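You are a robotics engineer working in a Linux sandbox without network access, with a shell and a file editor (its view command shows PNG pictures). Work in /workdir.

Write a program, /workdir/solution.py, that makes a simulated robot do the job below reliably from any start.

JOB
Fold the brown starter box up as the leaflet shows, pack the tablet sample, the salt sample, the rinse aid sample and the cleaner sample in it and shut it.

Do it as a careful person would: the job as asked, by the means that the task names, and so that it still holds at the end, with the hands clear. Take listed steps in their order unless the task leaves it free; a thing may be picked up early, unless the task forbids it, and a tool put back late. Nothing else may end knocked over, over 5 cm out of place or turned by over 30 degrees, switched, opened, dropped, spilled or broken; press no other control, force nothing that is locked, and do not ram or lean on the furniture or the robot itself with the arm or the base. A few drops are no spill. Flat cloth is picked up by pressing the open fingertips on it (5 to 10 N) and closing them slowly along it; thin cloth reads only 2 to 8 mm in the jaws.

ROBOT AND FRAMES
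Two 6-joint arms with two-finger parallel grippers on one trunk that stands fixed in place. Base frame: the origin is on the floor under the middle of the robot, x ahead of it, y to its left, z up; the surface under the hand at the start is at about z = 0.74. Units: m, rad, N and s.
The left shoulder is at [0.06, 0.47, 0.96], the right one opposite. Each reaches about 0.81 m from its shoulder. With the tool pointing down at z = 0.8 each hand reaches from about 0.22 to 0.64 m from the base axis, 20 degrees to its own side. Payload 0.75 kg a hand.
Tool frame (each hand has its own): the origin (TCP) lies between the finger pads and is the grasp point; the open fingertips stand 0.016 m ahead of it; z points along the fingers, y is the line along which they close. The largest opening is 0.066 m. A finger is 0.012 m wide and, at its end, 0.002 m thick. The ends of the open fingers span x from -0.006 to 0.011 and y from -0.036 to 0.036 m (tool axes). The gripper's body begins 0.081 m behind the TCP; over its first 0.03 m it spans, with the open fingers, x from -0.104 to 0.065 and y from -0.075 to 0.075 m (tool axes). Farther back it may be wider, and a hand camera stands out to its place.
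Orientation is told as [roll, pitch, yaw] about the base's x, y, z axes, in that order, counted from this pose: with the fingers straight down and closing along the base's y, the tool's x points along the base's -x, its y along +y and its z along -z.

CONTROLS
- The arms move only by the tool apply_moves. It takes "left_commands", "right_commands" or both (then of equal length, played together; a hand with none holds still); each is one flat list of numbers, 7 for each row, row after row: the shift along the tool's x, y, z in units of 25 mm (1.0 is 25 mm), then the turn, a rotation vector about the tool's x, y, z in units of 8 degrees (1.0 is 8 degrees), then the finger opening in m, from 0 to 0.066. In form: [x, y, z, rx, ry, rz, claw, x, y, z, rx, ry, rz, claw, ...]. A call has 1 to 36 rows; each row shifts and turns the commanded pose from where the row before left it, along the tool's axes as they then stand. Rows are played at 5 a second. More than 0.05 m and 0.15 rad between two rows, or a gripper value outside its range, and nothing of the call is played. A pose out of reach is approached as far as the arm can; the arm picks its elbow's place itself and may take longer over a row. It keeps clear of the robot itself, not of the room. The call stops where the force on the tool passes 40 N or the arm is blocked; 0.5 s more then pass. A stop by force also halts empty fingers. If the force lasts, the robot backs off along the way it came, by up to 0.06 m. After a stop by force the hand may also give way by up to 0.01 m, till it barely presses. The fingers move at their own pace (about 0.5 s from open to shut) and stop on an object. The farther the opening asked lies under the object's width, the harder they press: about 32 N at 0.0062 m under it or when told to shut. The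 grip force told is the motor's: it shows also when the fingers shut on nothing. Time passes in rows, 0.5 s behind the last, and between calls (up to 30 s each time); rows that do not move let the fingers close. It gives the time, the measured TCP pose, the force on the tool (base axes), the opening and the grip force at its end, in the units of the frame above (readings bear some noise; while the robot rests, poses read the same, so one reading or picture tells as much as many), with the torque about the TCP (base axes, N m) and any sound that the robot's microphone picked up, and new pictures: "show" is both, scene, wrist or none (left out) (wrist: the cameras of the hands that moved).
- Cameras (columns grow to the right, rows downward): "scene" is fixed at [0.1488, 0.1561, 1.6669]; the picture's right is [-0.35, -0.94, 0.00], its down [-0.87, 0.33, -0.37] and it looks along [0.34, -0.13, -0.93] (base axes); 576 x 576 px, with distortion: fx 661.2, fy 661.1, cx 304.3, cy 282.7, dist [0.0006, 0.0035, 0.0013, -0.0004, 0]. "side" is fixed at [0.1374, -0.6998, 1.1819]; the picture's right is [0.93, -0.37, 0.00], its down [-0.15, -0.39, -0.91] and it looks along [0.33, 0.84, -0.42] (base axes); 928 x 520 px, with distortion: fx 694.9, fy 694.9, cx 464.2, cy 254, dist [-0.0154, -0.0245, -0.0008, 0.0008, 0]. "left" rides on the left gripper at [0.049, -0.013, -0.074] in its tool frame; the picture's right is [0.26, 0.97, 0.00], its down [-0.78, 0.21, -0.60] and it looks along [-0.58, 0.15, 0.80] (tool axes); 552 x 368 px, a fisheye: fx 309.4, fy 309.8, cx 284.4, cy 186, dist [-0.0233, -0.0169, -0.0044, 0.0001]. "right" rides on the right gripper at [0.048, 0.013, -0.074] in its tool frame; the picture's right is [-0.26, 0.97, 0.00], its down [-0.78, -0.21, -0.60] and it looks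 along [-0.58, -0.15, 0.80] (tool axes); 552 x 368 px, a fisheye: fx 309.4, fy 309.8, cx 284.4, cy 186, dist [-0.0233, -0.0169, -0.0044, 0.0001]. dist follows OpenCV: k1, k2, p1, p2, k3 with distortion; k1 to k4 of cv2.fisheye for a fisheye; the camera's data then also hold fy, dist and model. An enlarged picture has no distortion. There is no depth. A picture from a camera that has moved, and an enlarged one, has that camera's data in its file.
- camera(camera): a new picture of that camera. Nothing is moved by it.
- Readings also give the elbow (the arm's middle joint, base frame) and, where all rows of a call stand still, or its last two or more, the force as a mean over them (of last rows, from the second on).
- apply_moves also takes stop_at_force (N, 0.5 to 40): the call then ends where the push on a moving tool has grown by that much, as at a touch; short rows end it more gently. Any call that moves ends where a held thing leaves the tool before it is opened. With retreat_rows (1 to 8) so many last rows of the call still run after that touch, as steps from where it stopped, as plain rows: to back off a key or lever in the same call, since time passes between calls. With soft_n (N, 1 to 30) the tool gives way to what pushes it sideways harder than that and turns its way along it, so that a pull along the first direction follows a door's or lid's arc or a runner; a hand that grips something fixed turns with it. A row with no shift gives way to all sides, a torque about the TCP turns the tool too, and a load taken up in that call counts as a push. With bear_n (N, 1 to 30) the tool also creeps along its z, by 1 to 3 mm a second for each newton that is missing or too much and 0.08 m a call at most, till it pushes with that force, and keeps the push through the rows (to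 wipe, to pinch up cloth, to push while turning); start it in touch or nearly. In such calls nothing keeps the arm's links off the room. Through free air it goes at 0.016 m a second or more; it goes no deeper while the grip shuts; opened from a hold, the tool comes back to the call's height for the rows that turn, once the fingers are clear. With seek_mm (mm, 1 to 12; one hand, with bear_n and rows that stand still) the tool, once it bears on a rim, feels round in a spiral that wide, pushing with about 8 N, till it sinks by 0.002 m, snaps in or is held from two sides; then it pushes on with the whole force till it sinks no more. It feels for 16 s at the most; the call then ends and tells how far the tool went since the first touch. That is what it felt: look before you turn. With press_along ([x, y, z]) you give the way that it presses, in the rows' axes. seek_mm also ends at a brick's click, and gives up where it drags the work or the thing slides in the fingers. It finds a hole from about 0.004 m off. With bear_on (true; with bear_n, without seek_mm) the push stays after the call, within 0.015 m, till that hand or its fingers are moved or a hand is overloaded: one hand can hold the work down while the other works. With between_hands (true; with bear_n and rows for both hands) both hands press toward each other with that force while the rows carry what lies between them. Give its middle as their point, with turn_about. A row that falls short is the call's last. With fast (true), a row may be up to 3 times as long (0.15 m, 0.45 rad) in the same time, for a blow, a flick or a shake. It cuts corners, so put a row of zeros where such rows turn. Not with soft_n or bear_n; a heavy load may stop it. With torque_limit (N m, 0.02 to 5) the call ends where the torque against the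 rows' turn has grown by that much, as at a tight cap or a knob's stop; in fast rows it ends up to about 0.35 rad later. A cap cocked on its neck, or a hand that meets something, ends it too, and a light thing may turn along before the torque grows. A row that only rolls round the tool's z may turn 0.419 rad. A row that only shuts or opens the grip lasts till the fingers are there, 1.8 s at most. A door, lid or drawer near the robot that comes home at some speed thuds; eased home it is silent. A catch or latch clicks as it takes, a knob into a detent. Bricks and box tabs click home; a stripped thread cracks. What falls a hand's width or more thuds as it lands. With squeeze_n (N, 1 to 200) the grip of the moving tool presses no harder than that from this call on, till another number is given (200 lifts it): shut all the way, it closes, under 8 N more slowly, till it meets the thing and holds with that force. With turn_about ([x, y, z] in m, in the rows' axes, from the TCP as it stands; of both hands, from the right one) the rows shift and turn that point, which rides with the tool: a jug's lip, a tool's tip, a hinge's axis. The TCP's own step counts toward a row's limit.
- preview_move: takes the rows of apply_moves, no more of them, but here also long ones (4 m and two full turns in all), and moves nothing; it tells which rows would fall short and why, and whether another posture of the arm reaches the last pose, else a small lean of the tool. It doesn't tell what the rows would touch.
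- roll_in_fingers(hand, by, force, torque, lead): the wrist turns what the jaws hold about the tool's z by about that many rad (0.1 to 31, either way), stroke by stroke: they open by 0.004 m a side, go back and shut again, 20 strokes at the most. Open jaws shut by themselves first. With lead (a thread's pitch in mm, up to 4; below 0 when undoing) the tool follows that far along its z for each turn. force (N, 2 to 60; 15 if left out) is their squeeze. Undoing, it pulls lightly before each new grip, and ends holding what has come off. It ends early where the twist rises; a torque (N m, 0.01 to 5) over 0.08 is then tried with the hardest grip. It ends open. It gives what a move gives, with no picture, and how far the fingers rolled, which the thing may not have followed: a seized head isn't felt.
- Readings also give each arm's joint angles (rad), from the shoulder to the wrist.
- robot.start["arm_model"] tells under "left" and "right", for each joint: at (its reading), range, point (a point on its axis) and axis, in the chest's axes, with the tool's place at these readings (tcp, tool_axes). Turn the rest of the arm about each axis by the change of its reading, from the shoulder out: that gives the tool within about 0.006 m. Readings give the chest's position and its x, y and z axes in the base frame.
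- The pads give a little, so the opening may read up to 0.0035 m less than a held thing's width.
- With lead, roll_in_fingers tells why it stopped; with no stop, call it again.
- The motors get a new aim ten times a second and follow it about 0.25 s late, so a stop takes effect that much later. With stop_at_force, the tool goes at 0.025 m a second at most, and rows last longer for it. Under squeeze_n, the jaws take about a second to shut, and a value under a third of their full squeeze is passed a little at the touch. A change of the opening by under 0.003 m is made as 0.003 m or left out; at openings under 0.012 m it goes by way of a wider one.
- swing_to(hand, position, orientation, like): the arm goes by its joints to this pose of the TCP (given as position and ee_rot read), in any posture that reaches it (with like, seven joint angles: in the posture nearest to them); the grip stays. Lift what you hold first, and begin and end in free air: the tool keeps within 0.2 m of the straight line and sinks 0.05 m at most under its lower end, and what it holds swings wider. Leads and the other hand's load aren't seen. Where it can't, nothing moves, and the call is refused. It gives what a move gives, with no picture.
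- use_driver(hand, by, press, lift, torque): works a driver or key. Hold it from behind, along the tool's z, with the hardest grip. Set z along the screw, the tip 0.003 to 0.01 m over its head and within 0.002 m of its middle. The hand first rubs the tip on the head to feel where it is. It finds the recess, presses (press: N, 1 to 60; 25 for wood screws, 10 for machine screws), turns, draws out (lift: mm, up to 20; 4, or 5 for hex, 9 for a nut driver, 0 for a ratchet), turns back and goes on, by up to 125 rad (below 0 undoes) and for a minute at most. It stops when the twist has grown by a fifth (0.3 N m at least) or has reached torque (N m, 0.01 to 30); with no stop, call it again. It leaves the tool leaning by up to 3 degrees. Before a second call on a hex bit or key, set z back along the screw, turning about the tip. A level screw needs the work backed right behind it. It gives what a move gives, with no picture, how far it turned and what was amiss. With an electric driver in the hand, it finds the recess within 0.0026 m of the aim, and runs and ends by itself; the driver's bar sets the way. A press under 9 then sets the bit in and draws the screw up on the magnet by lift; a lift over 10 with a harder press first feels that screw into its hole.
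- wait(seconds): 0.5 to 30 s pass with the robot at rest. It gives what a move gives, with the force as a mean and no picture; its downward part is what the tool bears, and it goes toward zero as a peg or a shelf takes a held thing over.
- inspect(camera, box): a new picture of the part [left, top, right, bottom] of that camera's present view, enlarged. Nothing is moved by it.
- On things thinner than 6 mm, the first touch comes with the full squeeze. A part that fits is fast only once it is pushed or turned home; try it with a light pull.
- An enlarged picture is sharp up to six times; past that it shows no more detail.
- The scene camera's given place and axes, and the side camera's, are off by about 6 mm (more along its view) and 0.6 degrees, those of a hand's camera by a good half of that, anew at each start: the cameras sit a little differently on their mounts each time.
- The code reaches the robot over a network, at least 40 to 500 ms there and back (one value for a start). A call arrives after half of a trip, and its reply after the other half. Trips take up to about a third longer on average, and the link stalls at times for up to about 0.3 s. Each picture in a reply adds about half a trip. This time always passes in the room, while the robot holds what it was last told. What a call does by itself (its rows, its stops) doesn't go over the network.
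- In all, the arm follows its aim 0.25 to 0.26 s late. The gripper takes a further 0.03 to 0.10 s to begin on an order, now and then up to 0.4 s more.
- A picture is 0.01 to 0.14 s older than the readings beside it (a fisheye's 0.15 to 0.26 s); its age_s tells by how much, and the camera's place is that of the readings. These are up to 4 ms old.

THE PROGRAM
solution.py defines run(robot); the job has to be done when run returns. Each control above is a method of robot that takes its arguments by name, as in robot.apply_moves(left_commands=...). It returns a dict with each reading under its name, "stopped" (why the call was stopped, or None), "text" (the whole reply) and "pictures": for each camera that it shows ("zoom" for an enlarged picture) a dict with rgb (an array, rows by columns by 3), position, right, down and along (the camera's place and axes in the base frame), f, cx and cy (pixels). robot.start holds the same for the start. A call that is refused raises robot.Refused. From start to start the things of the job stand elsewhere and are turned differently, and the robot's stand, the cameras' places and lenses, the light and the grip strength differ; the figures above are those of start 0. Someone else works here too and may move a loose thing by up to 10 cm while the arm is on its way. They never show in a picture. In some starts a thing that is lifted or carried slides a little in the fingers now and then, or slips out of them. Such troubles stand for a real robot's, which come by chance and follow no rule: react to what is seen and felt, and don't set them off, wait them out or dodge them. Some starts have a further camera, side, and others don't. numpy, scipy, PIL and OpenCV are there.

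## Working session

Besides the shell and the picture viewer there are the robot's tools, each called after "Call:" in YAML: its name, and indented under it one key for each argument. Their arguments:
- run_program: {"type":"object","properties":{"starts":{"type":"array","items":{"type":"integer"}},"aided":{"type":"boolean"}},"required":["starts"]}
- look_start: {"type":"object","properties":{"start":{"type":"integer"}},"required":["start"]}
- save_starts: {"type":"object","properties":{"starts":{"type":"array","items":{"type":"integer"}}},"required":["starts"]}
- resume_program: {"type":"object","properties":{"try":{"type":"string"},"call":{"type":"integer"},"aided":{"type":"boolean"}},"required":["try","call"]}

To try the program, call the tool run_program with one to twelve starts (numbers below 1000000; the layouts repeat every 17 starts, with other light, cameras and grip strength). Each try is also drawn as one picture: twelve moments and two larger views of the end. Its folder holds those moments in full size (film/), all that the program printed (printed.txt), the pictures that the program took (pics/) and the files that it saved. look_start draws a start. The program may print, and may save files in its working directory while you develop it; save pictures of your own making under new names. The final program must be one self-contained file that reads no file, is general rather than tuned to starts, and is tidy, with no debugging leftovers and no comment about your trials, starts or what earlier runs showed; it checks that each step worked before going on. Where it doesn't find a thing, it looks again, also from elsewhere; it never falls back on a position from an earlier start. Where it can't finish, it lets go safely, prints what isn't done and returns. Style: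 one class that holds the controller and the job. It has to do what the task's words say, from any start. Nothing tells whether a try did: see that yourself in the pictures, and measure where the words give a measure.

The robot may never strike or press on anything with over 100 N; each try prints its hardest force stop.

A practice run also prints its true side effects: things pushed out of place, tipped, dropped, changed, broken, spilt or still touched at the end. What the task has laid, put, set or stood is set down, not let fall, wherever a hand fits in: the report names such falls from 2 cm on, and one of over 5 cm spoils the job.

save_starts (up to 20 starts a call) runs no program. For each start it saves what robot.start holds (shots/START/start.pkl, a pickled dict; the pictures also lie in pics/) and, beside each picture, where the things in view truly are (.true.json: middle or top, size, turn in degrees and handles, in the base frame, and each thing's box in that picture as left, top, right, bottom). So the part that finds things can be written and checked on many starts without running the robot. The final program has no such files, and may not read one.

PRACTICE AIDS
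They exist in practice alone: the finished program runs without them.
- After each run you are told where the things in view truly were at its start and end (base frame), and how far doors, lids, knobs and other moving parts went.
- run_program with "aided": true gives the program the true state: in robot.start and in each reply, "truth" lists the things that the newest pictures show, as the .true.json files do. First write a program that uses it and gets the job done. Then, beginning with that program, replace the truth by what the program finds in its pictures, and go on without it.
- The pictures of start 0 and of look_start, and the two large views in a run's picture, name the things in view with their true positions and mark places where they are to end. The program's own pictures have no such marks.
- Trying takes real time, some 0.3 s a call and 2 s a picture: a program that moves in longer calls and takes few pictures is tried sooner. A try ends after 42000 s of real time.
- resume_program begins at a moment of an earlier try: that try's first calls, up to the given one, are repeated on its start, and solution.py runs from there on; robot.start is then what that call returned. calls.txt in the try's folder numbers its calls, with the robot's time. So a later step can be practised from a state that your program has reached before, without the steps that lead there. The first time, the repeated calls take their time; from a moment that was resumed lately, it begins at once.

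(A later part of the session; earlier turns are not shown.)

```bash
cd /workdir; cat src/10_head* src/30_vision*
```

```text
"""Fold the starter box, pack the four samples and shut it."""
import re
from collections import Counter

import cv2
import numpy as np
from scipy.optimize import minimize
from scipy.spatial import ConvexHull, cKDTree
from scipy.spatial.transform import Rotation

MM = 0.001
DEG = np.pi / 180
TABLE = 0.74
HANDS = ("left", "right")
OTHER = {"left": "right", "right": "left"}
SIDE = {"left": 1, "right": -1}
OPEN = 0.066
UP = np.array([0.0, 0.0, 1.0])
FREE = np.zeros(3)
HOVER = 0.11

# Arm: link lengths, joint limits and the behaviour of the servos.
SHOULDER = {hand: np.array([0.06, 0.47 * SIDE[hand], 0.96]) for hand in HANDS}
UPPER_ARM = np.array([0.05955, 0.0, 0.3])
FOREARM = 0.3
WRIST = 0.1998
JOINT_LOW = np.array([-2.0, -1.2, 0.42, -1.9, 0.2, -2.9])
JOINT_HIGH = np.array([2.0, 1.17, 2.7, 1.9, 2.05, 2.9])
EASY_LOW = np.array([-110, -60, 42, -100, 22, -150]) * DEG
EASY_HIGH = np.array([110, 60, 150, 100, 112, 150]) * DEG
TRUNK_FRONT, TRUNK_TOP = 0.172, 0.895
READ_SIGNS = {"left": np.array([-1, 1, 1, -1, 1, -1]), "right": np.ones(6)}
FRICTION_BAND = np.array([0.09, 0.78, 0.36, 0.14, 0.18, 0.14]) * DEG
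SAG = np.array([0.0, 0.144, 0.13, 0.4, 0.4, 0.0]) * DEG
STIFFNESS = np.array([43.0, 250.0, 227.0, 10.4, 37.0, 10.4])
TOOL_DOWN = np.diag([-1.0, 1.0, -1.0])
FLANGE = np.array([[0.0, 0.0, 1.0], [0.0, 1.0, 0.0], [-1.0, 0.0, 0.0]])

# Hand, in tool axes (mm). A finger is given for the +y side of a shut hand.
FINGERTIP = np.array([2.6, 0.0, 16.5]) * MM
FINGER = np.array([
    [7.4, 0.5, 17.0], [-2.1, 0.5, 16.2], [7.4, 1.6, 17.0], [-2.1, 1.6, 16.2],
    [16.5, 5.0, -28], [15, 26, -28], [-19, 5, -28], [-19, 26, -28],
    [27, 6, -42], [27, 26, -42], [27, 7, -60], [27, 26, -60],
    [-33, 7, -64], [-33, 26, -64], [12, 7, -81], [12, 26, -81], [-26, 7, -81], [-26, 26, -81]]) * MM
FINGER_OUTLINE = [((7.4, 1.6, 17.0), (12.0, 16.6, -10.0)), ((7.4, 0.6, 17.0), (-2.1, 0.5, 16.2)),
                  ((-2.1, 0.5, 16.2), (-13.5, 3.5, -13.8))]
FINGER_FACES = ConvexHull(FINGER).equations
HAND_BLOCKS = np.array([((-30, -75, -109), (16, 75, -81)), ((-33, -40, -109), (30, 40, -100)),
                        ((40, -27, -96), (66, 27, -70)), ((-104, -24, -158), (-52, 24, -104)),
                        ((-55, -22, -150), (22, 22, -105)), ((-42, -32, -215), (22, 32, -145))]) * MM

# The blank, lying flat (mm): x across, y from the front wall to the lid, z up from the card's middle.
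CARD = 3.0
PANELS = {
    "base": (None, None, None, [(-91.5, -71.5), (91.5, -71.5), (91.5, 71.5), (-91.5, 71.5)], ""),
    "front": ("base", (0, -71.5), (-1, 0), [(-91.5, -116.5), (91.5, -116.5), (91.5, -71.5), (-91.5, -71.5)], "13"),
    "top": ("front", (0, -116.5), (-1, 0), [(-88.5, -123.5), (88.5, -123.5), (88.5, -116.5), (-88.5, -116.5)], "13"),
    "inner": ("top", (0, -123.5), (-1, 0),
              [(-88.5, -123.5), (-85.5, -165.5), (-68, -165.5), (-65, -168.5), (-35, -168.5), (-32, -165.5),
               (32, -165.5), (35, -168.5), (65, -168.5), (68, -165.5), (85.5, -165.5), (88.5, -123.5)], "013579a"),
    "back": ("base", (0, 71.5), (1, 0), [(-91.5, 71.5), (91.5, 71.5), (91.5, 116.5), (-91.5, 116.5)], "13"),
    "lid": ("back", (0, 116.5), (1, 0), [(-87, 116.5), (87, 116.5), (87, 249.5), (-87, 249.5)], ""),
    "flap": ("lid", (0, 249.5), (1, 0), [(-82, 249.5), (82, 249.5), (70, 286), (-70, 286)], "123"),
}
for sign, mark in ((1, "+"), (-1, "-")):
    for name, parent, pivot, axis, corners, cuts in (
            ("side", "base", (91.5, 0), (0, -1), [(91.5, -68), (136.5, -68), (136.5, 68), (91.5, 68)], "1"),
            ("ear", "side" + mark, (115, -68), (-1, 0),
             [(94, -68), (94, -126), (124.5, -126), (134.7, -105.5), (134.7, -68)], "0123"),
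            ("rear", "side" + mark, (115, 68), (1, 0),
             [(135, 68), (135, 100.5), (124.5, 121), (94.3, 121), (94.3, 68)], "0123"),
            ("wing", "lid", (87, 183), (0, -1),
             [(87, 243), (87, 124), (95, 125.5), (103, 130.5), (110, 138), (117, 148.5), (124.5, 164), (124.5, 229)],
             "1234567")):
        PANELS[name + mark] = (parent, (sign * pivot[0], pivot[1]), (axis[0], sign * axis[1]),
                               [(sign * x, y) for x, y in corners], cuts)
FOLDS = [name for name in PANELS if name != "base"]

# The samples, in packing order: size (mm), tint (log of red and of blue over green), and berth in the box (mm, degrees).
SAMPLES = {"rinse aid": ((64, 32, 18), (-0.52, 0.47), (-35, 35, 0)),
           "cleaner": ((56, 36, 18), (0.50, -0.90), (35, 34, 0)),
           "tablet": ((62, 40, 18), (0.26, 0.52), (-31, -21, 90)),
           "salt": ((62, 40, 18), (-0.82, -0.04), (31, -21, 90))}
CORNERS = np.array([(x, y, z) for x in (-0.5, 0.5) for y in (-0.5, 0.5) for z in (0, 1)])

# Where each unknown sits in the vector that the pictures refine, and how well it is known beforehand.
SLOTS = {"left": slice(0, 12), "right": slice(12, 24), "scene": slice(24, 30), "box": slice(30, 33)}
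SLOTS.update({name: slice(33 + i, 34 + i) for i, name in enumerate(FOLDS)})
ARM_SPREAD = np.r_[np.array([1.2, 1.2, 1.2, 3, 2.5, 3]) * DEG, [4 * MM] * 3, [0.4 * DEG] * 3]
SPREAD = np.r_[ARM_SPREAD, ARM_SPREAD, [8 * MM] * 3, [0.7 * DEG] * 3, 0.05, 0.05, 0.3, [0.5] * len(FOLDS)]


def turn(vector):
    angle = np.sqrt(vector[0] ** 2 + vector[1] ** 2 + vector[2] ** 2)
    if angle < 1e-12:
        return np.eye(3)
    x, y, z = np.asarray(vector) / angle
    cross = np.array([[0, -z, y], [z, 0, -x], [-y, x, 0]])
    return np.eye(3) + np.sin(angle) * cross + (1 - np.cos(angle)) * cross @ cross


def turn_vector(matrix):
    return Rotation.from_matrix(matrix).as_rotvec()


def about_x(angle):
    c, s = np.cos(angle), np.sin(angle)
    return np.array([[1, 0, 0], [0, c, -s], [0, s, c]])


def about_y(angle):
    c, s = np.cos(angle), np.sin(angle)
    return np.array([[c, 0, s], [0, 1, 0], [-s, 0, c]])


def about_z(angle):
    c, s = np.cos(angle), np.sin(angle)
    return np.array([[c, -s, 0], [s, c, 0], [0, 0, 1]])


def unit(vector):
    vector = np.asarray(vector, float)
    return vector / (np.linalg.norm(vector, axis=-1, keepdims=True) + 1e-12)


def wrap(angle):
    return (angle + np.pi) % (2 * np.pi) - np.pi


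def attitude(heading, tilt, roll=0.0):
    """Tool axes for fingers that lean by tilt toward heading and are rolled about themselves (degrees)."""
    return about_z(heading * DEG) @ about_y(-tilt * DEG) @ TOOL_DOWN @ about_z(roll * DEG)


def straddling(inward, tilt, lean, flip):
    """Tool axes for jaws that close across a crease. The fingers point inward by tilt and along it by lean."""
    z = inward * np.sin(tilt * DEG) - UP * np.cos(tilt * DEG)
    y = (inward * np.cos(tilt * DEG) + UP * np.sin(tilt * DEG)) * flip
    return np.stack([np.cross(y, z), y, z], 1) @ about_y(-lean * DEG)


class Setback(Exception):
    """A step did not come out as it should."""


class Unfinished(Exception):
    """A step could not be done, for all its tries."""


class StarterBoxJob:
    def __init__(self, robot):
        self.robot = robot
        self.reply = robot.start
        self.scene_camera = robot.start["pictures"]["scene"]
        self.estimate = np.zeros(len(SPREAD))
        self.sent = {hand: self.read_pose(hand) for hand in HANDS}
        self.aim = {hand: self.read_joints(hand) for hand in HANDS}
        self.heading = {hand: np.zeros(6) for hand in HANDS}
        self.trim = {hand: np.zeros(6) for hand in HANDS}
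        self.push = {hand: np.zeros(3) for hand in HANDS}
        self.width = {hand: OPEN for hand in HANDS}
        self.clicks = 0
        self.tries = Counter()
        self.doubtful = []
        self.samples = {}
        self.clutter = np.zeros((0, 3))
        self.mount = {}
        for hand in HANDS:
            place, axes = self.given_camera(robot.start["pictures"][hand])
            tcp, tool = self.read_pose(hand)
            self.mount[hand] = tool.T @ (place - tcp), tool.T @ axes
        self.edges = self.cut_edges()
        self.grids = self.panel_grids()

    # ------------------------------------------------------------------ cameras

    @staticmethod
    def given_camera(picture):
        left, _, right = np.linalg.svd(np.stack([picture["right"], picture["down"], picture["along"]], 1))
        return np.array(picture["position"], float), left @ right

    @staticmethod
    def lens(picture, points):
        """Pixels of points given in the camera's axes."""
        x, y, z = points[..., 0], points[..., 1], points[..., 2]
        if picture.get("model") == "fisheye":
            radius = np.hypot(x, y) + 1e-12
            angle = np.minimum(np.arctan2(radius, z), 1.4)
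            scale = angle * np.polyval(np.r_[picture["dist"][::-1], 1], angle ** 2) / radius
            a, b = x * scale, y * scale
        else:
            a, b = x / z, y / z
            if picture.get("model") == "radial":
                k1, k2, p1, p2, k3 = picture["dist"]
                r2 = a * a + b * b
                scale = 1 + r2 * (k1 + r2 * (k2 + r2 * k3))
                a, b = (a * scale + 2 * p1 * a * b + p2 * (r2 + 2 * a * a),
                        b * scale + p1 * (r2 + 2 * b * b) + 2 * p2 * a * b)
        return np.stack([picture["cx"] + picture["f"] * a, picture["cy"] + picture.get("fy", picture["f"]) * b], -1)

    def wrist_mount(self, hand, estimate):
        place, axes = self.mount[hand]
        values = estimate[SLOTS[hand]]
        return place + values[6:9], turn(values[9:12]) @ axes

    def camera_pose(self, view, estimate=None):
        estimate = self.estimate if estimate is None else estimate
        name = view["camera"]
        values = estimate[SLOTS[name]]
        if name == "scene":
            place, axes = self.given_camera(self.scene_camera)
            return place + values[:3], turn(values[3:]) @ axes
        tcp, tool, _, _ = self.chain(name, view["joints"][name] + values[:6])
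        place, axes = self.wrist_mount(name, estimate)
        return tcp + tool @ place, tool @ axes

    def project(self, view, points, estimate=None):
        place, axes = self.camera_pose(view, estimate)
        return self.lens(view, (points - place) @ axes)

    def as_view(self, camera, picture):
        """A picture together with the arms' readings, and the maps that edges are sought in."""
        view = dict(picture, camera=camera)
        view["joints"] = {hand: self.read_joints(hand) for hand in HANDS}
        view["widths"] = {hand: self.reply[hand + "_width"] for hand in HANDS}
        colour = cv2.GaussianBlur(np.asarray(picture["rgb"], np.float32), (0, 0), 0.7)
        view["brown"] = (colour[..., 0] - colour[..., 2]) / (colour.sum(-1) + 60)
        view["light"] = np.log(colour.mean(-1) + 12)
        return view

    def look(self, camera, point=None, size=None):
        """A new view; of the scene camera, with a point, enlarged to the square of that size around it."""
        if point is None:
            return self.as_view(camera, self.robot.camera(camera=camera)["pictures"][camera])
        whole = dict(self.scene_camera, camera="scene")
        height, width = whole["rgb"].shape[:2]
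        u, v = self.project(whole, np.asarray(point))
        half = min(size / 2 * whole["f"] / np.linalg.norm(point - whole["position"]), min(width, height) / 2)
        u, v = np.clip(u, half, width - half), np.clip(v, half, height - half)
        box = [int(u - half), int(v - half), int(u + half), int(v + half)]
        return self.as_view("scene", self.robot.inspect(camera="scene", box=box)["pictures"]["zoom"])

    @staticmethod
    def sample(image, pixels):
        pixels = pixels.astype(np.float32)
        return cv2.remap(image, pixels[..., 0], pixels[..., 1], cv2.INTER_LINEAR, borderMode=cv2.BORDER_REPLICATE)

    def hidden_by_arms(self, view):
        """The pixels that the robot's own arms may cover."""
        mask = np.zeros(view["brown"].shape, np.uint8)
        place, axes = self.camera_pose(view)
        for hand in HANDS:
            q = view["joints"][hand] + self.estimate[SLOTS[hand]][:6]
            parts = self.arm_parts(hand, q, view["widths"][hand])
            if hand == view["camera"]:
                parts = [piece for finger in parts[:2] for piece in (finger[:8], finger[4:])]
            for part in parts:
                local = (np.vstack([part, ((part[:, None] + part) / 2).reshape(-1, 3)]) - place) @ axes
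                local = local[local[:, 2] > 0.004]
                if len(local) > 2:
                    pixels = np.clip(self.lens(view, local), -4000, 4000).astype(np.int32)
                    cv2.fillConvexPoly(mask, cv2.convexHull(pixels), 1)
        mask = cv2.dilate(mask, np.ones((7, 7), np.uint8))
        mask[:3], mask[-3:], mask[:, :3], mask[:, -3:] = 1, 1, 1, 1
        if view.get("model") == "fisheye":
            v, u = np.indices(mask.shape)
            mask[np.hypot(u - view["cx"], v - view["cy"]) > 0.95 * view["f"]] = 1
        return mask.astype(np.float32)

    # ------------------------------------------------------------------ the box as a model

    @staticmethod
    def cut_edges():
        """Points along the cut edges of each panel, with their outward directions."""
        edges = {}
        for name, (_, _, _, corners, cuts) in PANELS.items():
            corners = np.array(corners, float)
            points, normals = [], []
            for cut in cuts:
                a, b = corners[int(cut, 16)], corners[(int(cut, 16) + 1) % len(corners)]
                normal = unit([b[1] - a[1], a[0] - b[0], 0])
                normal *= np.sign(normal[:2] @ ((a + b) / 2 - corners.mean(0)))
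                count = max(1, int(np.linalg.norm(b - a) / 4))
                for share in (np.arange(count) + 0.5) / count:
                    points.append([*(a + (b - a) * share), 0])
                    normals.append(normal)
            if points:
                edges[name] = np.array(points) * MM, np.array(normals)
        return edges

    def panel_frames(self, estimate=None):
        """For each panel, the shift and the turn that take its flat coordinates into the room."""
        estimate = self.estimate if estimate is None else estimate
        x, y, yaw = estimate[SLOTS["box"]]
        frames = {"base": (np.array([x, y, TABLE + CARD * MM / 2]), about_z(yaw))}
        for name in FOLDS:
            parent, pivot, axis, _, _ = PANELS[name]
            pivot = np.array([*pivot, 0]) * MM
            fold = turn(np.array([*axis, 0]) * estimate[SLOTS[name]][0])
            shift, axes = frames[parent]
            frames[name] = shift + axes @ (pivot - fold @ pivot), axes @ fold
        return frames

    def on_box(self, x, y, z):
        """A point given in mm in the box's axes, z counted from the table."""
        place = self.estimate[SLOTS["box"]]
        return np.array([place[0], place[1], TABLE]) + about_z(place[2]) @ np.array([x, y, z]) * MM

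    def in_box(self, point):
        place = self.estimate[SLOTS["box"]]
        return (point - [place[0], place[1], TABLE]) @ about_z(place[2]) / MM

    def yaw(self):
        return self.estimate[SLOTS["box"]][2]

    def covered(self, points, eye, frames, skip):
        """Which points lie behind a panel as seen from eye."""
        hidden = np.zeros(len(points), bool)
        for name, (shift, axes) in frames.items():
            if name == skip:
                continue
            local, origin = (points - shift) @ axes / MM, (eye - shift) @ axes / MM
            behind = local[:, 2] * np.sign(origin[2]) < 0
            share = origin[2] / np.where(behind, origin[2] - local[:, 2], 1)
            hit = origin[:2] + (local[:, :2] - origin[:2]) * share[:, None]
            hull = cv2.convexHull(np.array(PANELS[name][3], np.float32))[:, 0]
            along = unit(np.roll(hull, -1, 0) - hull)
            offset = hit[:, None] - hull
            inside = (along[:, 0] * offset[..., 1] - along[:, 1] * offset[..., 0]).min(1) > -2
            hidden |= behind & inside
        return hidden

    def seek_steps(self, view, pixels, normals, reach, image, least, mask=None):
        """Along each normal, the strongest drop of the image within reach; tells where and whether found."""
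        steps = np.arange(-reach - 3, reach + 3.1, 0.5)
        line = pixels[:, None] + normals[:, None] * steps[:, None]
        profile = self.sample(image, line)
        drop = cv2.GaussianBlur(profile[:, :-4] - profile[:, 4:], (5, 1), 1.0)
        if mask is not None:
            blocked = self.sample(mask, line)
            drop[blocked[:, :-4] + blocked[:, 4:] > 0] = 0
        peak = np.zeros(drop.shape, bool)
        peak[:, 1:-1] = (drop[:, 1:-1] >= drop[:, :-2]) & (drop[:, 1:-1] > drop[:, 2:])
        best = np.argmax(drop * peak / (1 + (steps[2:-2] / reach) ** 2), 1).clip(1, drop.shape[1] - 2)
        a, b, c = (drop[np.arange(len(best)), best + k] for k in (-1, 0, 1))
        offset = steps[best + 2] + 0.25 * np.clip((a - c) / np.minimum(a + c - 2 * b, -1e-9), -1, 1)
        return pixels + normals * offset[:, None], b > least

    def image_normals(self, view, local, along, outward):
        """Pixels of edge points in the camera's axes, and the outward normals of the edges in the picture."""
        pixels = self.lens(view, local)
        tangent = unit(self.lens(view, local + along * 1e-4) - pixels)
        normals = np.stack([tangent[:, 1], -tangent[:, 0]], 1)
        side = ((self.lens(view, local + outward * 1e-4) - pixels) * normals).sum(1)
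        return pixels, normals * np.sign(side)[:, None], np.abs(side) / 0.1

    def match_card(self, view, reach):
        """Pair the visible cut edges of the model with edges in the picture."""
        eye, camera = self.camera_pose(view)
        frames = self.panel_frames()
        mask = self.hidden_by_arms(view)
        names, flat, world, along, outward = [], [], [], [], []
        for name, (points, normals) in self.edges.items():
            shift, axes = frames[name]
            face = np.sign((eye - shift) @ axes[:, 2]) * CARD * MM / 2
            points = points + [0, 0, face]
            spots = shift + points @ axes.T
            free = ~self.covered(spots, eye, frames, name)
            beyond = spots + normals @ axes.T * 4 * MM + unit(spots - eye) * 0.3
            free &= ~self.covered(beyond, eye, frames, name)
            names += [name] * free.sum()
            flat.append(points[free])
            world.append(spots[free])
            outward.append(normals[free] @ axes.T)
            along.append(np.cross(axes[:, 2], outward[-1]))
        names, flat = np.array(names), np.vstack(flat)
        local = (np.vstack(world) - eye) @ camera
        pixels, normals, scale = self.image_normals(view, local, np.vstack(along) @ camera, np.vstack(outward) @ camera)
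        seen = (local[:, 2] > 0.02) & (self.sample(mask, pixels[None])[0] == 0)
        if not seen.any():
            return None
        targets, found = self.seek_steps(view, pixels[seen], normals[seen], reach, view["brown"], 0.025, mask)
        names, flat = names[seen], flat[seen]
        groups = [(name, np.flatnonzero(names == name)) for name in np.unique(names)]

        def misses(estimate):
            spots, placed = np.empty_like(flat), self.panel_frames(estimate)
            for name, rows in groups:
                spots[rows] = placed[name][0] + flat[rows] @ placed[name][1].T
            return ((self.project(view, spots, estimate) - targets) * normals[seen]).sum(1)

        return dict(misses=misses, found=found, names=names, targets=targets, weight=1.0, view=view)

    def match_fingers(self, view, reach):
        """Pair the outlines of a hand's own fingertips with the picture: this ties its camera to them."""
        hand = view["camera"]
        points, along = [], []
        for side in (-1, 1):
            for a, b in np.array(FINGER_OUTLINE) * MM:
                for share in np.linspace(0.15, 0.9, 6):
                    points.append((a + (b - a) * share + [0, view["widths"][hand] / 2, 0]) * [1, side, 1])
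                    along.append(unit(b - a) * [1, side, 1])
        points, along = np.array(points), np.array(along)
        place, axes = self.wrist_mount(hand, self.estimate)
        inside = np.array([1.0, 36.5, 5.0]) * MM * np.c_[np.ones(36), np.sign(points[:, 1]), np.ones(36)]
        pixels, normals, _ = self.image_normals(view, (points - place) @ axes, along @ axes, (points - inside) @ axes)
        targets, found = self.seek_steps(view, pixels, normals, min(reach, 25), -view["light"], 0.15)

        def misses(estimate):
            place, axes = self.wrist_mount(hand, estimate)
            return ((self.lens(view, (points - place) @ axes) - targets) * normals).sum(1)

        return dict(misses=misses, found=found, names=np.array(["finger"] * 36), targets=targets, weight=0.5, view=view)

    def refine(self, views, free, reaches, prior=None, spread=None, fingers=False):
        """Move the free unknowns till the model's edges lie on those in the views; returns the last pairing."""
        index = np.arange(len(SPREAD))
        columns = np.concatenate([index[SLOTS[name]] for name in free])
        prior = self.estimate.copy() if prior is None else prior
        spread = SPREAD if spread is None else spread
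        matches = []
        for reach in reaches:
            matches = [self.match_card(view, reach) for view in views]
            if fingers:
                matches += [self.match_fingers(view, reach) for view in views if view["camera"] in free[:2]
                            and view["camera"] != "scene"]
            matches = [match for match in matches if match and match["found"].any()]
            scale = max(0.7, reach / 6)
            for match in matches:
                base = match["misses"](self.estimate)
                idle = np.concatenate([index[SLOTS[name]] for name in ("left", "right", "scene")
                                       if name != match["view"]["camera"]])
                match["slope"] = np.stack([base * 0 if column in idle else
                                           (match["misses"](self.estimate + 1e-5 * (index == column)) - base) / 1e-5
                                           for column in columns], 1)
            for _ in range(4):
                normal = np.diag(spread[columns] ** -2.0)
                pull = (self.estimate - prior)[columns] * spread[columns] ** -2.0
                for match in matches:
                    misses = match["misses"](self.estimate)
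                    weights = match["weight"] * match["found"] / (1 + (misses / scale) ** 2) / (3 * scale) ** 2
                    normal += match["slope"].T @ (match["slope"] * weights[:, None])
                    pull += match["slope"].T @ (weights * misses)
                self.estimate[columns] -= np.linalg.solve(normal, pull)
        for match in matches:
            match["good"] = match["found"] & (np.abs(match["misses"](self.estimate)) < 1.5)
        return matches

    @staticmethod
    def agreement(matches):
        """The share of the model's visible edge points that the pictures bear out."""
        return sum(match["good"].sum() for match in matches) / max(30, sum(len(match["good"]) for match in matches))

    def table_map(self, view, image, height, cell, x_range=(0.12, 0.86), y_range=(-0.55, 0.55)):
        """An image redrawn as a map of the level at that height above the table: rows along x, columns along y."""
        x, y = np.meshgrid(np.arange(*x_range, cell), np.arange(*y_range, cell), indexing="ij")
        pixels = self.project(view, np.stack([x, y, np.full_like(x, TABLE + height)], -1))
        inside = ((pixels > 0) & (pixels < np.array(image.shape[1::-1]) - 1)).all(-1)
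        return self.sample(image, pixels), inside, x, y

    def spot_blank(self, view):
        """Search the whole table for the outline of the flat blank."""
        cell = 0.004
        brown, inside, x, y = self.table_map(view, view["brown"], 0.0, cell, (0.0, 0.86), (-0.7, 0.7))
        inside &= self.table_map(view, self.hidden_by_arms(view), 0.0, cell, (0.0, 0.86), (-0.7, 0.7))[0] == 0
        low, high = np.percentile(brown[inside & (x > 0.3) & (x < 0.65) & (np.abs(y) < 0.22)], (15, 85))
        card = (np.clip((brown - (low + high) / 2) / (high - low) * 4, -1, 1) * (inside & (x > 0.22))).astype(np.float32)
        best = (-np.inf,)
        for yaw in np.arange(0, 360, 3) * DEG:
            shape = np.zeros((131, 131), np.uint8)
            for _, _, _, corners, _ in PANELS.values():
                corners = (np.array(corners) - [0, 59]) @ about_z(yaw)[:2, :2].T * MM / cell + 65
                cv2.fillPoly(shape, [np.round(corners[:, ::-1] * 8).astype(np.int32)], 1, shift=3)
            pattern = 2.0 * shape - cv2.dilate(shape, np.ones((9, 9), np.uint8))
            pattern -= 0.7 * cv2.erode(shape, np.ones((9, 9), np.uint8))
            score = cv2.filter2D(card, -1, pattern.astype(np.float32), borderType=cv2.BORDER_CONSTANT)
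            at = np.unravel_index(score.argmax(), score.shape)
            best = max(best, (score[at], *(np.array([x[at], y[at]]) - about_z(yaw)[:2, 1] * 0.059), wrap(yaw)))
        self.estimate[SLOTS["box"]] = best[1:]
        return self.agreement(self.refine([view], ["box"], (10, 6, 4, 3)))

    def survey_postures(self, hand):
        """Postures that show the blank to a hand's camera while they exercise every joint."""
        side, middle = SIDE[hand], self.on_box(0, 50, 0)
        for heading, tilt, roll, distance in ((50, 8, -110, 0.17), (95, 35, -130, 0.13), (50, 42, -70, 0.13),
                                              (5, 35, -10, 0.13), (50, 0, -10, 0.10), (100, 35, -20, 0.16),
                                              (50, 40, 40, 0.19), (5, 30, 100, 0.12), (50, 8, 100, 0.18),
                                              (95, 30, 70, 0.12)):
            tool = attitude(-side * heading, tilt, -side * roll)
            point = middle - tool[:, 2] * distance
            point[0] = max(point[0], 0.29)
            point[2] = max(point[2], TABLE + 0.11)
            for _ in range(20):
                q = self.posture(hand, point, tool)
                if self.in_range(q) and q[2] > 0.6:
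                    yield q
                    break
                point = point + unit((SHOULDER[hand] - point) * [0.3, 1, 0]) * 0.012

    def calibrate(self):
        """Find the blank, and from views of it the true joint angles and the true places of the cameras."""
        for hand in HANDS:
            self.swing(hand, self.parked(hand))
        self.spot_blank(self.look("scene"))
        views = [self.look("scene", self.on_box(0, 59, 0), 0.56)]
        for hand in HANDS:
            for q in self.survey_postures(hand):
                self.swing(hand, q)
                self.reply = self.robot.wait(seconds=0.5)
                views.append(self.look(hand))
            self.swing(hand, self.parked(hand))
        return self.fit_survey(views)

    def fit_survey(self, views):
        prior = np.zeros(len(SPREAD))
        prior[SLOTS["box"]] = self.estimate[SLOTS["box"]]
        matches = self.refine(views, ["left", "right", "scene", "box"], (60, 45, 30, 18, 10, 6, 4, 3), prior, fingers=True)
        for hand in HANDS:
            self.aim[hand] = self.aim[hand] + self.estimate[SLOTS[hand]][:6]
        return matches
```

```bash
cd /workdir; cat src/35_things* src/60_job* src/50_pack*
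```

```text
    # ------------------------------------------------------------------ the samples and whatever else stands about

    @staticmethod
    def tints(view):
        """The log of red and of blue over green, counted from the grey of the room, and the brightness."""
        colour = cv2.GaussianBlur(np.asarray(view["rgb"], np.float32), (0, 0), 0.8) + 4
        tint, bright = np.log(colour[..., ::2] / colour[..., 1:2]), colour.mean(-1)
        grey = (bright > 45) & (bright < 220) & (np.linalg.norm(tint - [0.02, -0.08], axis=-1) < 0.16)
        return (tint - np.median(np.vstack([tint[grey], [(0.02, -0.08)] * 500]), 0)).astype(np.float32), bright

    def on_level(self, view, pixel, height):
        """The point at a height above the table that a pixel shows."""
        eye, axes = self.camera_pose(view)
        ray = np.array([0.0, 0.0, 1.0])
        for _ in range(25):
            ray = unit(ray + np.r_[(pixel - self.lens(view, ray)) / view["f"] * 0.8, 0] * ray[2])
        ray = axes @ ray
        return eye + ray * (TABLE + height - eye[2]) / min(ray[2], -0.05)

    def floor_at(self, point):
        x, y, _ = self.in_box(np.r_[point[:2], TABLE])
        return CARD * MM * (abs(x) < 91 and -71 < y < 250)

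    def block(self, place, size):
        """The corners of a sample at a place (x, y, yaw)."""
        return np.r_[place[:2], TABLE + self.floor_at(place)] + (CORNERS * size * MM) @ about_z(place[2]).T

    def fit_block(self, view, votes, middle, size):
        """The place at which a block's outline takes in the most votes, and how well it then covers them."""
        def outline(place):
            mask = np.zeros(votes.shape, np.uint8)
            pixels = np.clip(self.project(view, self.block(place, size)), -2000, 2000)
            return cv2.fillConvexPoly(mask, cv2.convexHull(np.round(pixels * 16).astype(np.int32)), 1, shift=4)

        def loss(place):
            return -cv2.mean(votes, outline(place))[0]

        place = min((np.r_[middle[:2], yaw] for yaw in np.arange(0, 180, 15) * DEG), key=loss)
        for step in (4, 1.5):
            simplex = place + np.vstack([np.zeros(3), np.diag([MM, MM, 2 * DEG]) * step])
            place = minimize(loss, place, method="Nelder-Mead", options=dict(initial_simplex=simplex, maxfev=60)).x
        inside = outline(place) > 0
        around = cv2.distanceTransform((~inside).astype(np.uint8), cv2.DIST_L2, 3) < 0.35 * np.sqrt(inside.sum())
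        return place, (votes[inside] > 0).sum() / max(1, (inside | around & (votes > 0)).sum())

    def blobs_of(self, view, colour):
        """Patches of a tint, at several depths of it: the middle, the area, how pale it is and each pixel's vote for it."""
        tint, bright = self.tints(view)
        along = tint @ unit(colour) / np.linalg.norm(colour)
        across = np.abs(tint @ (unit(colour)[::-1] * [1, -1])) / np.linalg.norm(colour)
        hidden = self.hidden_by_arms(view) > 0
        for depth in (0.4, 0.52, 0.7):
            blobs = ((along > depth) & (across < 0.3 * along + 0.05) & (bright > 18) & ~hidden).astype(np.uint8)
            blobs = cv2.morphologyEx(blobs, cv2.MORPH_CLOSE, np.ones((3, 3), np.uint8))
            blobs = cv2.morphologyEx(blobs, cv2.MORPH_OPEN, np.ones((3, 3), np.uint8))
            _, labels, stats, middles = cv2.connectedComponentsWithStats(blobs)
            for label in np.flatnonzero(stats[1:, cv2.CC_STAT_AREA] > 60) + 1:
                hull = cv2.convexHull(cv2.findNonZero((labels == label).astype(np.uint8)))
                filled = cv2.fillConvexPoly(np.zeros_like(blobs), hull, 1) > 0
                lettering = filled & (bright > np.median(bright[labels == label]))
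                votes = np.where(hidden, 0, np.where((blobs > 0) | lettering, 1, np.where(filled, -0.3, -1)))
                pale = max(0, 0.8 - np.percentile(along[labels == label], 70))
                yield middles[label], filled.sum(), pale, votes.astype(np.float32)

    def spot_sample(self, view, name, near=None, within=0.03):
        """The best match in a view for a sample that lies flat or on its side: (quality, place, size)."""
        (length, width, height), colour, _ = SAMPLES[name]
        best = (0.0, None, None)
        for pixel, area, pale, votes in self.blobs_of(view, colour):
            middle = self.on_level(view, pixel, 0.012)
            outline = self.project(view, self.block(middle, (length, width, height))).astype(np.float32)
            if (0.3 < area / (cv2.contourArea(cv2.convexHull(outline)) + 1) < 2.2 and 0.2 < middle[0] < 0.85
                    and abs(middle[1]) < 0.5 and (near is None or np.linalg.norm(middle[:2] - near[:2]) < within)):
                for size, doubt in (((length, width, height), pale), ((length, height, width), pale + 0.08)):
                    if best[0] < 0.93 - doubt:
                        place, quality = self.fit_block(view, votes, middle, size)
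                        best = max(best, (quality - doubt, place, size), key=lambda match: match[0])
        return best

    def map_clutter(self, view):
        """Points on all coloured or black things on the table, but for the box and the samples."""
        tint, bright = self.tints(view)
        area = dict(height=0.012, cell=0.004, x_range=(0.27, 0.76), y_range=(-0.46, 0.46))
        colour, inside, x, y = self.table_map(view, np.linalg.norm(tint, axis=-1), **area)
        bright = self.table_map(view, bright, **area)[0]
        known = self.hidden_by_arms(view).astype(np.uint8)
        shapes = [shift + np.c_[PANELS[name][3], np.zeros(len(PANELS[name][3]))] * MM @ axes.T
                  for name, (shift, axes) in self.panel_frames().items()]
        for shape in shapes + [self.block(place, size) for place, size in self.samples.values()]:
            cv2.fillConvexPoly(known, cv2.convexHull(self.project(view, shape).round().astype(np.int32)), 1)
        inside &= self.table_map(view, cv2.dilate(known, np.ones((9, 9), np.uint8)), **area)[0] == 0
        things = inside & ((colour > 0.2) | (bright < 0.4 * np.median(bright[inside & (np.abs(y) < 0.25)])))
        things = cv2.morphologyEx(things.astype(np.uint8), cv2.MORPH_OPEN, np.ones((3, 3), np.uint8))
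        rim = (things > cv2.erode(things, np.ones((3, 3), np.uint8))) & (x > 0.305)
        self.clutter = np.vstack([np.c_[x[rim], y[rim], np.full(rim.sum(), TABLE + z)] for z in (0.015, 0.04)])

    # ------------------------------------------------------------------ the job

    def check(self):
        """See from above and from both hands where the box lies now and how its doubtful panels stand."""
        card = self.footprint()
        middle = (card.min(0) + card.max(0)) / 2
        views = [self.look("scene", middle, 2 * np.linalg.norm(card - middle, axis=1).max() + 0.06)]
        frames = self.panel_frames()
        centres = [frames[name][0] + frames[name][1] @ self.grids[name].mean(0) for name in self.doubtful]
        for hand in HANDS if centres else ():
            views += self.glance(hand, (np.mean(centres, 0) + self.on_box(0, 0, 0) * 0.4) / 1.4)
        self.fit_box(views, self.doubtful)
        self.doubtful = []

    def fit_box(self, views, names):
        pass

    def attempt(self, what):
        """How often something has been tried before; it counts as tried once more."""
        self.tries[what] += 1
        return self.tries[what] - 1

    def persist(self, what, done, act, *details, moves=14):
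        """Make one move after another, with a look after each, till the step is seen to be done."""
        for _ in range(moves):
            if done():
                return
            try:
                act(*details)
            except (Setback, self.robot.Refused) as setback:
                print(f"{what}: {setback}")
                self.back_off()
            self.check()
        if not done():
            raise Unfinished(what)

    def bring(self, x, y, front_room, lid_room, slack=0.012):
        """Slide the box square to the robot and near x, y (y toward its front), keeping some room beyond both ends.

        Tells whether it had to be moved."""
        side, place = self.near(), self.estimate[SLOTS["box"]]
        beside = side * self.clutter[np.abs(self.clutter[:, 0] - x) < 0.14, 1]
        low, high = beside[beside < -0.1].max(initial=-1) + lid_room, beside[beside > 0.1].min(initial=1) - front_room
        low, high = min(low, (low + high) / 2), max(high, (low + high) / 2)
        goal = np.array([x, side * np.clip(y, low, high), np.pi * (side > 0)])
        if (abs(place[0] - x) < slack and abs(place[1] - goal[1]) < 2 * slack and abs(wrap(place[2] - goal[2])) < 7.5 * slack
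                and low - slack < side * place[1] < high + slack):
            return False
        self.drag(goal, {self.front_hand(): (0, -90 if self.angle("front") < 5 else 10), self.lid_hand(): (0, 175)})
        return True

    def pry_side(self, name):
        """Break the first side's crease by lifting the opposite side's edge, with the hand that reaches it best."""
        sign, plans = (1 if name.endswith("+") else -1), []
        for hand, end in ((self.front_hand(), -1), (self.lid_hand(), 1)):
            hinge, edge = self.on_box(sign * 91.5, end * 45, 0), self.on_box(-sign * 136.5, end * 45, 0)
            spots = [(beside / 4, (sign * 99, end * (45 - beside))) for beside in (0, 15, 30)]
            plans.append((self.prying_stops(hand, hinge, edge, 38)[0], hand, hinge, edge, spots))
        self.doubtful = self.carried("side+") + self.carried("side-")
        self.pry(*min(plans, key=lambda plan: plan[0])[1:], 38, (3.8, 4.5, 3.2)[self.attempt(("pry", name)) % 3])
        self.estimate[SLOTS[name]] = 13 * DEG

    def raise_side(self, name, x):
        sign, opposite = (1, "side-") if name.endswith("+") else (-1, "side+")
        first = self.angle(name) < 9 and self.angle(opposite) < 60
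        if self.bring(0.385 if first else x, 0.035, 0.22, 0.3):
            return
        if self.angle(name) < 9:
            return self.pry_side(name) if first else self.tilt_box(name, 35, [opposite], 38)
        spots = [(abs(y + 10) / 8 + abs(x - 30) / 30, (-sign * x, y)) for x in (0, 25) for y in (-20, 0, 20, 40)]
        self.fold_over(self.front_hand(), name, -35, self.on_panel(name, sign * 136.5, -35),
                       min(160 + 6 * self.attempt(("fold", name)), 175), spots)

    def turn_ear(self, name, x):
        hand, end = (self.front_hand(), -1) if name.startswith("ear") else (self.lid_hand(), 1)
        if not self.bring(x, 0.01, 0.22, 0.3):
            spots = [(abs(y) / 20 + abs(x) / 30, (x, -end * y)) for x in (-25, 0, 25) for y in (0, 20, 40)]
            self.fold_ear(hand, name, spots, min(140 + 5 * end + 8 * self.attempt(("fold", name)), 155))

    def close_front(self):
        hand = self.front_hand()
        if self.bring(0.395, 0.01, 0.22, 0.3, 0.03 if self.is_rolled(70) or self.angle("front") > 30 else 0.012):
            return
        if self.is_rolled(70) or self.angle("front") > 30:
            self.attempt("roll")
            self.roll_front()
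        elif self.on_panel("inner", 0, -165.5)[2] < TABLE + 0.0095:
            self.doubtful = self.carried("front")
            self.pry(hand, self.on_box(0, -71.5, 0), self.on_box(0, -165.5, 0),
                     [(abs(y - 10) / 8, (0, y)) for y in range(0, 41, 10)], 34, (6, 7, 5)[self.attempt(("pry", "front")) % 3])
            self.estimate[SLOTS["front"]] = 8 * DEG
        else:
            self.fold_over(hand, "front", 0, self.on_panel("inner", 0, -165.5), 100,
                           [(abs(y + 10) / 8, (0, y)) for y in range(-10, 31, 10)], 4)

    def front_is_closed(self):
        return self.angle("front") > 80 and self.is_rolled(165) and (self.clicks >= 2 or self.tries["roll"] > 4)

    def raise_wing(self, name, x):
        sign, hand = (1 if name.endswith("+") else -1), self.lid_hand()
        if self.bring(x, 0.07, 0.095, 0.335):
            return
        if self.angle(name) < 9:
            return self.tilt_box(name, 190, ["side-" if sign > 0 else "side+"], 42)
        spots = [(abs(x - 20) / 10 + abs(y - 170) / 15, (-sign * x, y)) for x in (-20, 0, 25, 50) for y in range(130, 176, 15)]
        self.fold_over(hand, name, 196, self.on_panel(name, sign * 124.5, 196),
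                       min(163 + 8 * self.attempt(("fold", name)), 180), spots)

    def raise_flap(self):
        """The flap is left short of square: its spring against the front wall is what holds the lid shut."""
        hand = self.lid_hand()
        if self.bring(0.385, 0.055, 0.095, 0.335):
            return
        if self.angle("flap") < 9:
            return self.tilt_box("flap", 0, ["side+", "side-"], 40)
        spots = [(abs(x) / 10 + abs(y - 180) / 15, (x, y)) for x in (-25, 0, 25) for y in range(130, 176, 15)]
        self.fold_over(hand, "flap", 0, self.on_panel("flap", 0, 286), 115 + 8 * self.attempt(("fold", "flap")), spots, 4)

    def pack_sample(self, name):
        try:
            if name in self.samples:
                self.pack(name)
        except (Setback, self.robot.Refused) as setback:
            print(f"packing the {name} sample: {setback}")
            self.back_off()
        self.find_sample(name)

    def close_lid(self):
        if self.angle("back") < 22:
            self.raise_back(70)
        else:
            self.shut_lid()

    def survey_table(self):
        for name in SAMPLES:
            self.find_sample(name)
        self.map_clutter(self.look("scene"))

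    def fold_tray(self):
        near, far = ("+", "-")[::self.near()]
        for name, x in (("side" + near, 0.42), ("side" + far, 0.355)):
            self.persist("raising the side walls", lambda: self.angle(name) > 85, self.raise_side, name, x)
        for name, x in (("ear" + far, 0.355), ("rear" + far, 0.355), ("ear" + near, 0.395), ("rear" + near, 0.395)):
            self.persist("turning the ears in", lambda: self.angle(name) > 62, self.turn_ear, name, x)
        self.persist("rolling the front wall over", self.front_is_closed, self.close_front)

    def fold_lid(self):
        near, far = ("+", "-")[::self.near()]
        for name, x in (("wing" + near, 0.4), ("wing" + far, 0.365)):
            self.persist("raising the lid's wings", lambda: self.angle(name) > 89, self.raise_wing, name, x)
        self.persist("raising the lid's flap", lambda: self.angle("flap") > 50, self.raise_flap)

    def fill(self):
        self.survey_table()
        for name in list(SAMPLES) * 2:
            self.find_sample(name)
            self.persist(f"packing the {name} sample", lambda: self.is_packed(name), self.pack_sample, name)

    def shut(self):
        self.persist("shutting the lid", lambda: self.angle("back") + self.angle("lid") > 172, self.close_lid, moves=5)

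    def work(self):
        self.calibrate()
        self.survey_table()
        self.fold_tray()
        self.fold_lid()
        self.fill()
        self.shut()

    # ------------------------------------------------------------------ packing

    def obstacles(self, skip=()):
        """Points on the card, on the samples and on all else that stands about, but for the named."""
        points = [self.card_points(skip), self.clutter]
        for name, (place, size) in self.samples.items():
            if name not in skip:
                corners = self.block(place, size)[1::2]
                points += [np.linspace(a, b, 8) for a in corners for b in corners]
        return np.vstack(points)

    def find_sample(self, name):
        """Look for a sample where it was last, then all over the table, from above and with the hands' cameras."""
        last = np.r_[self.samples[name][0][:2], TABLE] if name in self.samples else None

        def views():
            if last is not None:
                yield self.look("scene", last, 0.34)
                yield from self.glance(self.nearer_hand(last), last)
            yield self.look("scene")
            for y in (0.15, -0.15, 0.0, 0.3, -0.3):
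                for x in (0.6, 0.42):
                    yield from self.glance("left" if y >= 0 else "right", np.array([x, y, TABLE]))

        best = (0.65, None, None)
        for view in views():
            quality, place, size = self.spot_sample(view, name)
            if quality > 0:
                expected = last is not None and np.linalg.norm(place[:2] - last[:2]) < 0.015
                best = max(best, (quality + 0.06 * expected - 0.1 * (place[0] > 0.76), place, size), key=lambda match: match[0])
            if best[0] > 0.84:
                break
        self.samples.pop(name, None)
        if best[1] is not None:
            self.samples[name] = best[1:]

    @staticmethod
    def nearer_hand(point):
        return min(HANDS, key=lambda hand: np.linalg.norm(point - SHOULDER[hand]))

    def glance(self, hand, point, distance=0.29, veer=0):
        """A view of a point from a hand's camera, above all that stands up; in a list, which is empty if it fails."""
        top = self.card_points()[:, 2].max(initial=TABLE + 0.05) + 0.045
        for tilt in range(20, 61, 5):
            tool = attitude(self.bearing(hand, point) + veer, tilt)
            sight = tool @ [-np.sin(17 * DEG), 0, np.cos(17 * DEG)]
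            tip = point - sight * distance + tool @ (FINGERTIP - self.mount[hand][0])
            q = self.posture(hand, tip - sight * max(0, top - tip[2]) / -sight[2], tool)
            if self.in_range(q) and q[2] > 0.65:
                break
        try:
            self.set_width(hand, OPEN)
            self.swing(hand, q)
            self.reply = self.robot.wait(seconds=0.5)
            view = self.look(hand)
            self.park(hand)
        except (Setback, self.robot.Refused):
            self.back_off()
            return []
        return [view]

    def is_packed(self, name):
        """Whether a sample was last seen on the box's floor, clear of where the wings and the flap come down."""
        if name not in self.samples:
            return False
        corners = np.array([self.in_box(corner) for corner in self.block(*self.samples[name])])
        return bool(np.all(np.abs(corners[:, :2] - [0, 1]) < [79, 58]))

    def carrying_stops(self, name, hand):
        """Ways to take a sample by its long sides and lay it in its berth; the hand leans along it to reach farther."""
        (place, size), (x, y, bearing) = self.samples[name], SAMPLES[name][2]
        start, end = np.r_[place[:2], TABLE + self.floor_at(place)], self.on_box(x, y, CARD)
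        grip, options = size[1] * MM, []
        gap = min(grip + 0.024, OPEN) if self.floor_at(place) == 0 else grip + 0.012
        for heading in np.arange(-2, 3) * 180 + place[2] / DEG:
            for last in np.arange(-3, 4) * 180 + self.yaw() / DEG + bearing:
                if abs(heading - self.bearing(hand, start)) > 135 or abs(last - self.bearing(hand, end)) > 135:
                    continue
                for tilt in range(-10, 36, 5):
                    for lean in (-10, -5, 0, 5, 10):
                        for ease in {0, lean}:
                            rise = UP * (0.004 + abs(np.sin(lean * DEG)) * grip / 2)
                            first, final = attitude(heading, tilt) @ about_x(lean * DEG), attitude(last, tilt) @ about_x(ease * DEG)
                            options.append((abs(tilt - 5) / 5 + abs(lean) / 2 + abs(ease) / 4 + abs(last - heading) / 60, 0,
                                            [(start + rise, first, gap, FREE), (end + rise, final, grip + 0.01, FREE)]))
        return self.rate(hand, options, self.obstacles([name]))

    def pull_sample(self, name, hand):
        """Draw a sample nearer with two fingertips on its top, turning it to point toward the shoulder."""
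        place, size = self.samples[name]
        top = np.r_[place[:2], TABLE + (size[2] + 2) * MM]
        bearing, others = self.bearing(hand, top), cKDTree(np.vstack([self.obstacles([name]), self.footprint()])[:, :2])
        swing = np.clip(wrap(2 * (bearing * DEG - place[2])) / 2 / DEG, -50, 50)
        options = []
        for veer in range(-45, 46, 15):
            way = about_z((bearing + veer) * DEG)[:, 0]
            for length in (0.015, 0.03, 0.045, 0.06, 0.075):
                lack = max(0, 0.048 - others.query(np.linspace(top - way * 0.01, top - way * length, 5)[:, :2])[0].min())
                far = max(0, np.linalg.norm((top - way * length - SHOULDER[hand])[:2]) - 0.61)
                for tilt in (25, 35, 45):
                    across = abs(np.sin((bearing - swing / 2) * DEG - place[2]))
                    width = min((size[1] - 12) / max(np.sqrt(1 - across ** 2), 0.1), (size[0] - 14) / max(across, 0.1)) * MM
                    options.append((lack * 3000 + far * 300 + tilt / 10, 0,
                                    [(top - way * length * share, attitude(bearing + swing * (share - 0.5), tilt), width, FREE)
                                     for share in (0, 1)]))
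        _, ((point, tool, width, _), (goal, turned, _, _)), _ = self.choose(hand, options, self.obstacles([name]))
        self.come_down(hand, (point + UP * 0.01, tool, width, FREE))
        self.settle(hand, 1.5 * MM)
        self.play({hand: self.line_track(hand, [(point + UP * 0.002, tool, width, FREE), (point, tool, width, -UP * 3),
                                                (goal, turned, width, -UP * 3)], 0.003)})
        self.withdraw(hand)

    def footprint(self):
        return np.vstack([shift + self.grids[name] @ axes.T for name, (shift, axes) in self.panel_frames().items()])

    def holds(self, hand, size):
        return -5 * MM < self.reply[hand + "_width"] - size[1] * MM < 6 * MM

    def pack(self, name):
        """Lay a sample in its berth, or bring it within better reach."""
        plans = {hand: self.carrying_stops(name, hand) for hand in HANDS}
        hand = min(HANDS, key=lambda hand: plans[hand][0])
        place, size = self.samples[name]
        if plans[hand][0] > 22 and self.floor_at(place) == 0:
            return self.pull_sample(name, self.nearer_hand(np.r_[place[:2], TABLE]))
        (point, tool, gap, _), (end, final, loose, _) = plans[hand][2]
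        self.come_down(hand, (point + UP * 0.012 - tool[:, 2] * 0.035, tool, gap, FREE))
        self.settle(hand, 1.5 * MM)
        self.reply = self.robot.wait(seconds=0.5)
        quality, seen, _ = self.spot_sample(self.look(hand), name, place)
        self.note_seen(name, quality, seen)
        if quality < 0.6 or np.linalg.norm(seen[:2] - place[:2]) > 0.015 or abs(wrap(2 * (seen[2] - place[2]))) > 24 * DEG:
            raise Setback(f"the {name} sample is no longer where it was")
        # What the hand's camera sees otherwise than the scene's holds for the berth too, if that is close by.
        shift = np.r_[seen[:2] - place[:2], 0]
        point, end = point + shift, end + shift * (np.linalg.norm(end - point) < 0.03)
        self.play({hand: self.line_track(hand, [(point + UP * 0.02, tool, gap, FREE), (point, tool, gap, FREE)], 0.006)})
        self.settle(hand, 1.5 * MM, 2)
        self.set_width(hand, 0.0, squeeze_n=7)
        self.reply = self.robot.wait(seconds=0.5)
        if not self.holds(hand, size):
            raise Setback(f"the {name} sample was missed")
        inside = np.clip(self.in_box(point)[:2], (-140, -120), (140, 290))
        outside = self.on_box(*inside, 0) * [1, 1, 0] + UP * point[2]
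        way = [(point + UP * 0.026, tool), (outside + UP * 0.026, tool), (outside + UP * 0.054, tool), (end + UP * 0.051, final)]
        self.play({hand: self.line_track(hand, [(spot, axes, 0.0, FREE) for spot, axes in way], 0.012)}, True)
        self.glide(hand, end + UP * 0.025, step=0.008, carrying=True)
        self.settle(hand, 2 * MM, 2)
        self.play({hand: self.line_track(hand, [(end + UP * 0.003, final, 0.0, FREE), (end, final, 0.0, -UP * 1.5)], 0.004)})
        self.set_width(hand, loose)
        self.samples[name] = np.r_[end[:2], np.arctan2(final[1, 1], final[0, 1]) + np.pi / 2], size
        self.withdraw(hand, -final[:, 2] * 0.02)

    def note_seen(self, name, quality, seen):
        pass
```

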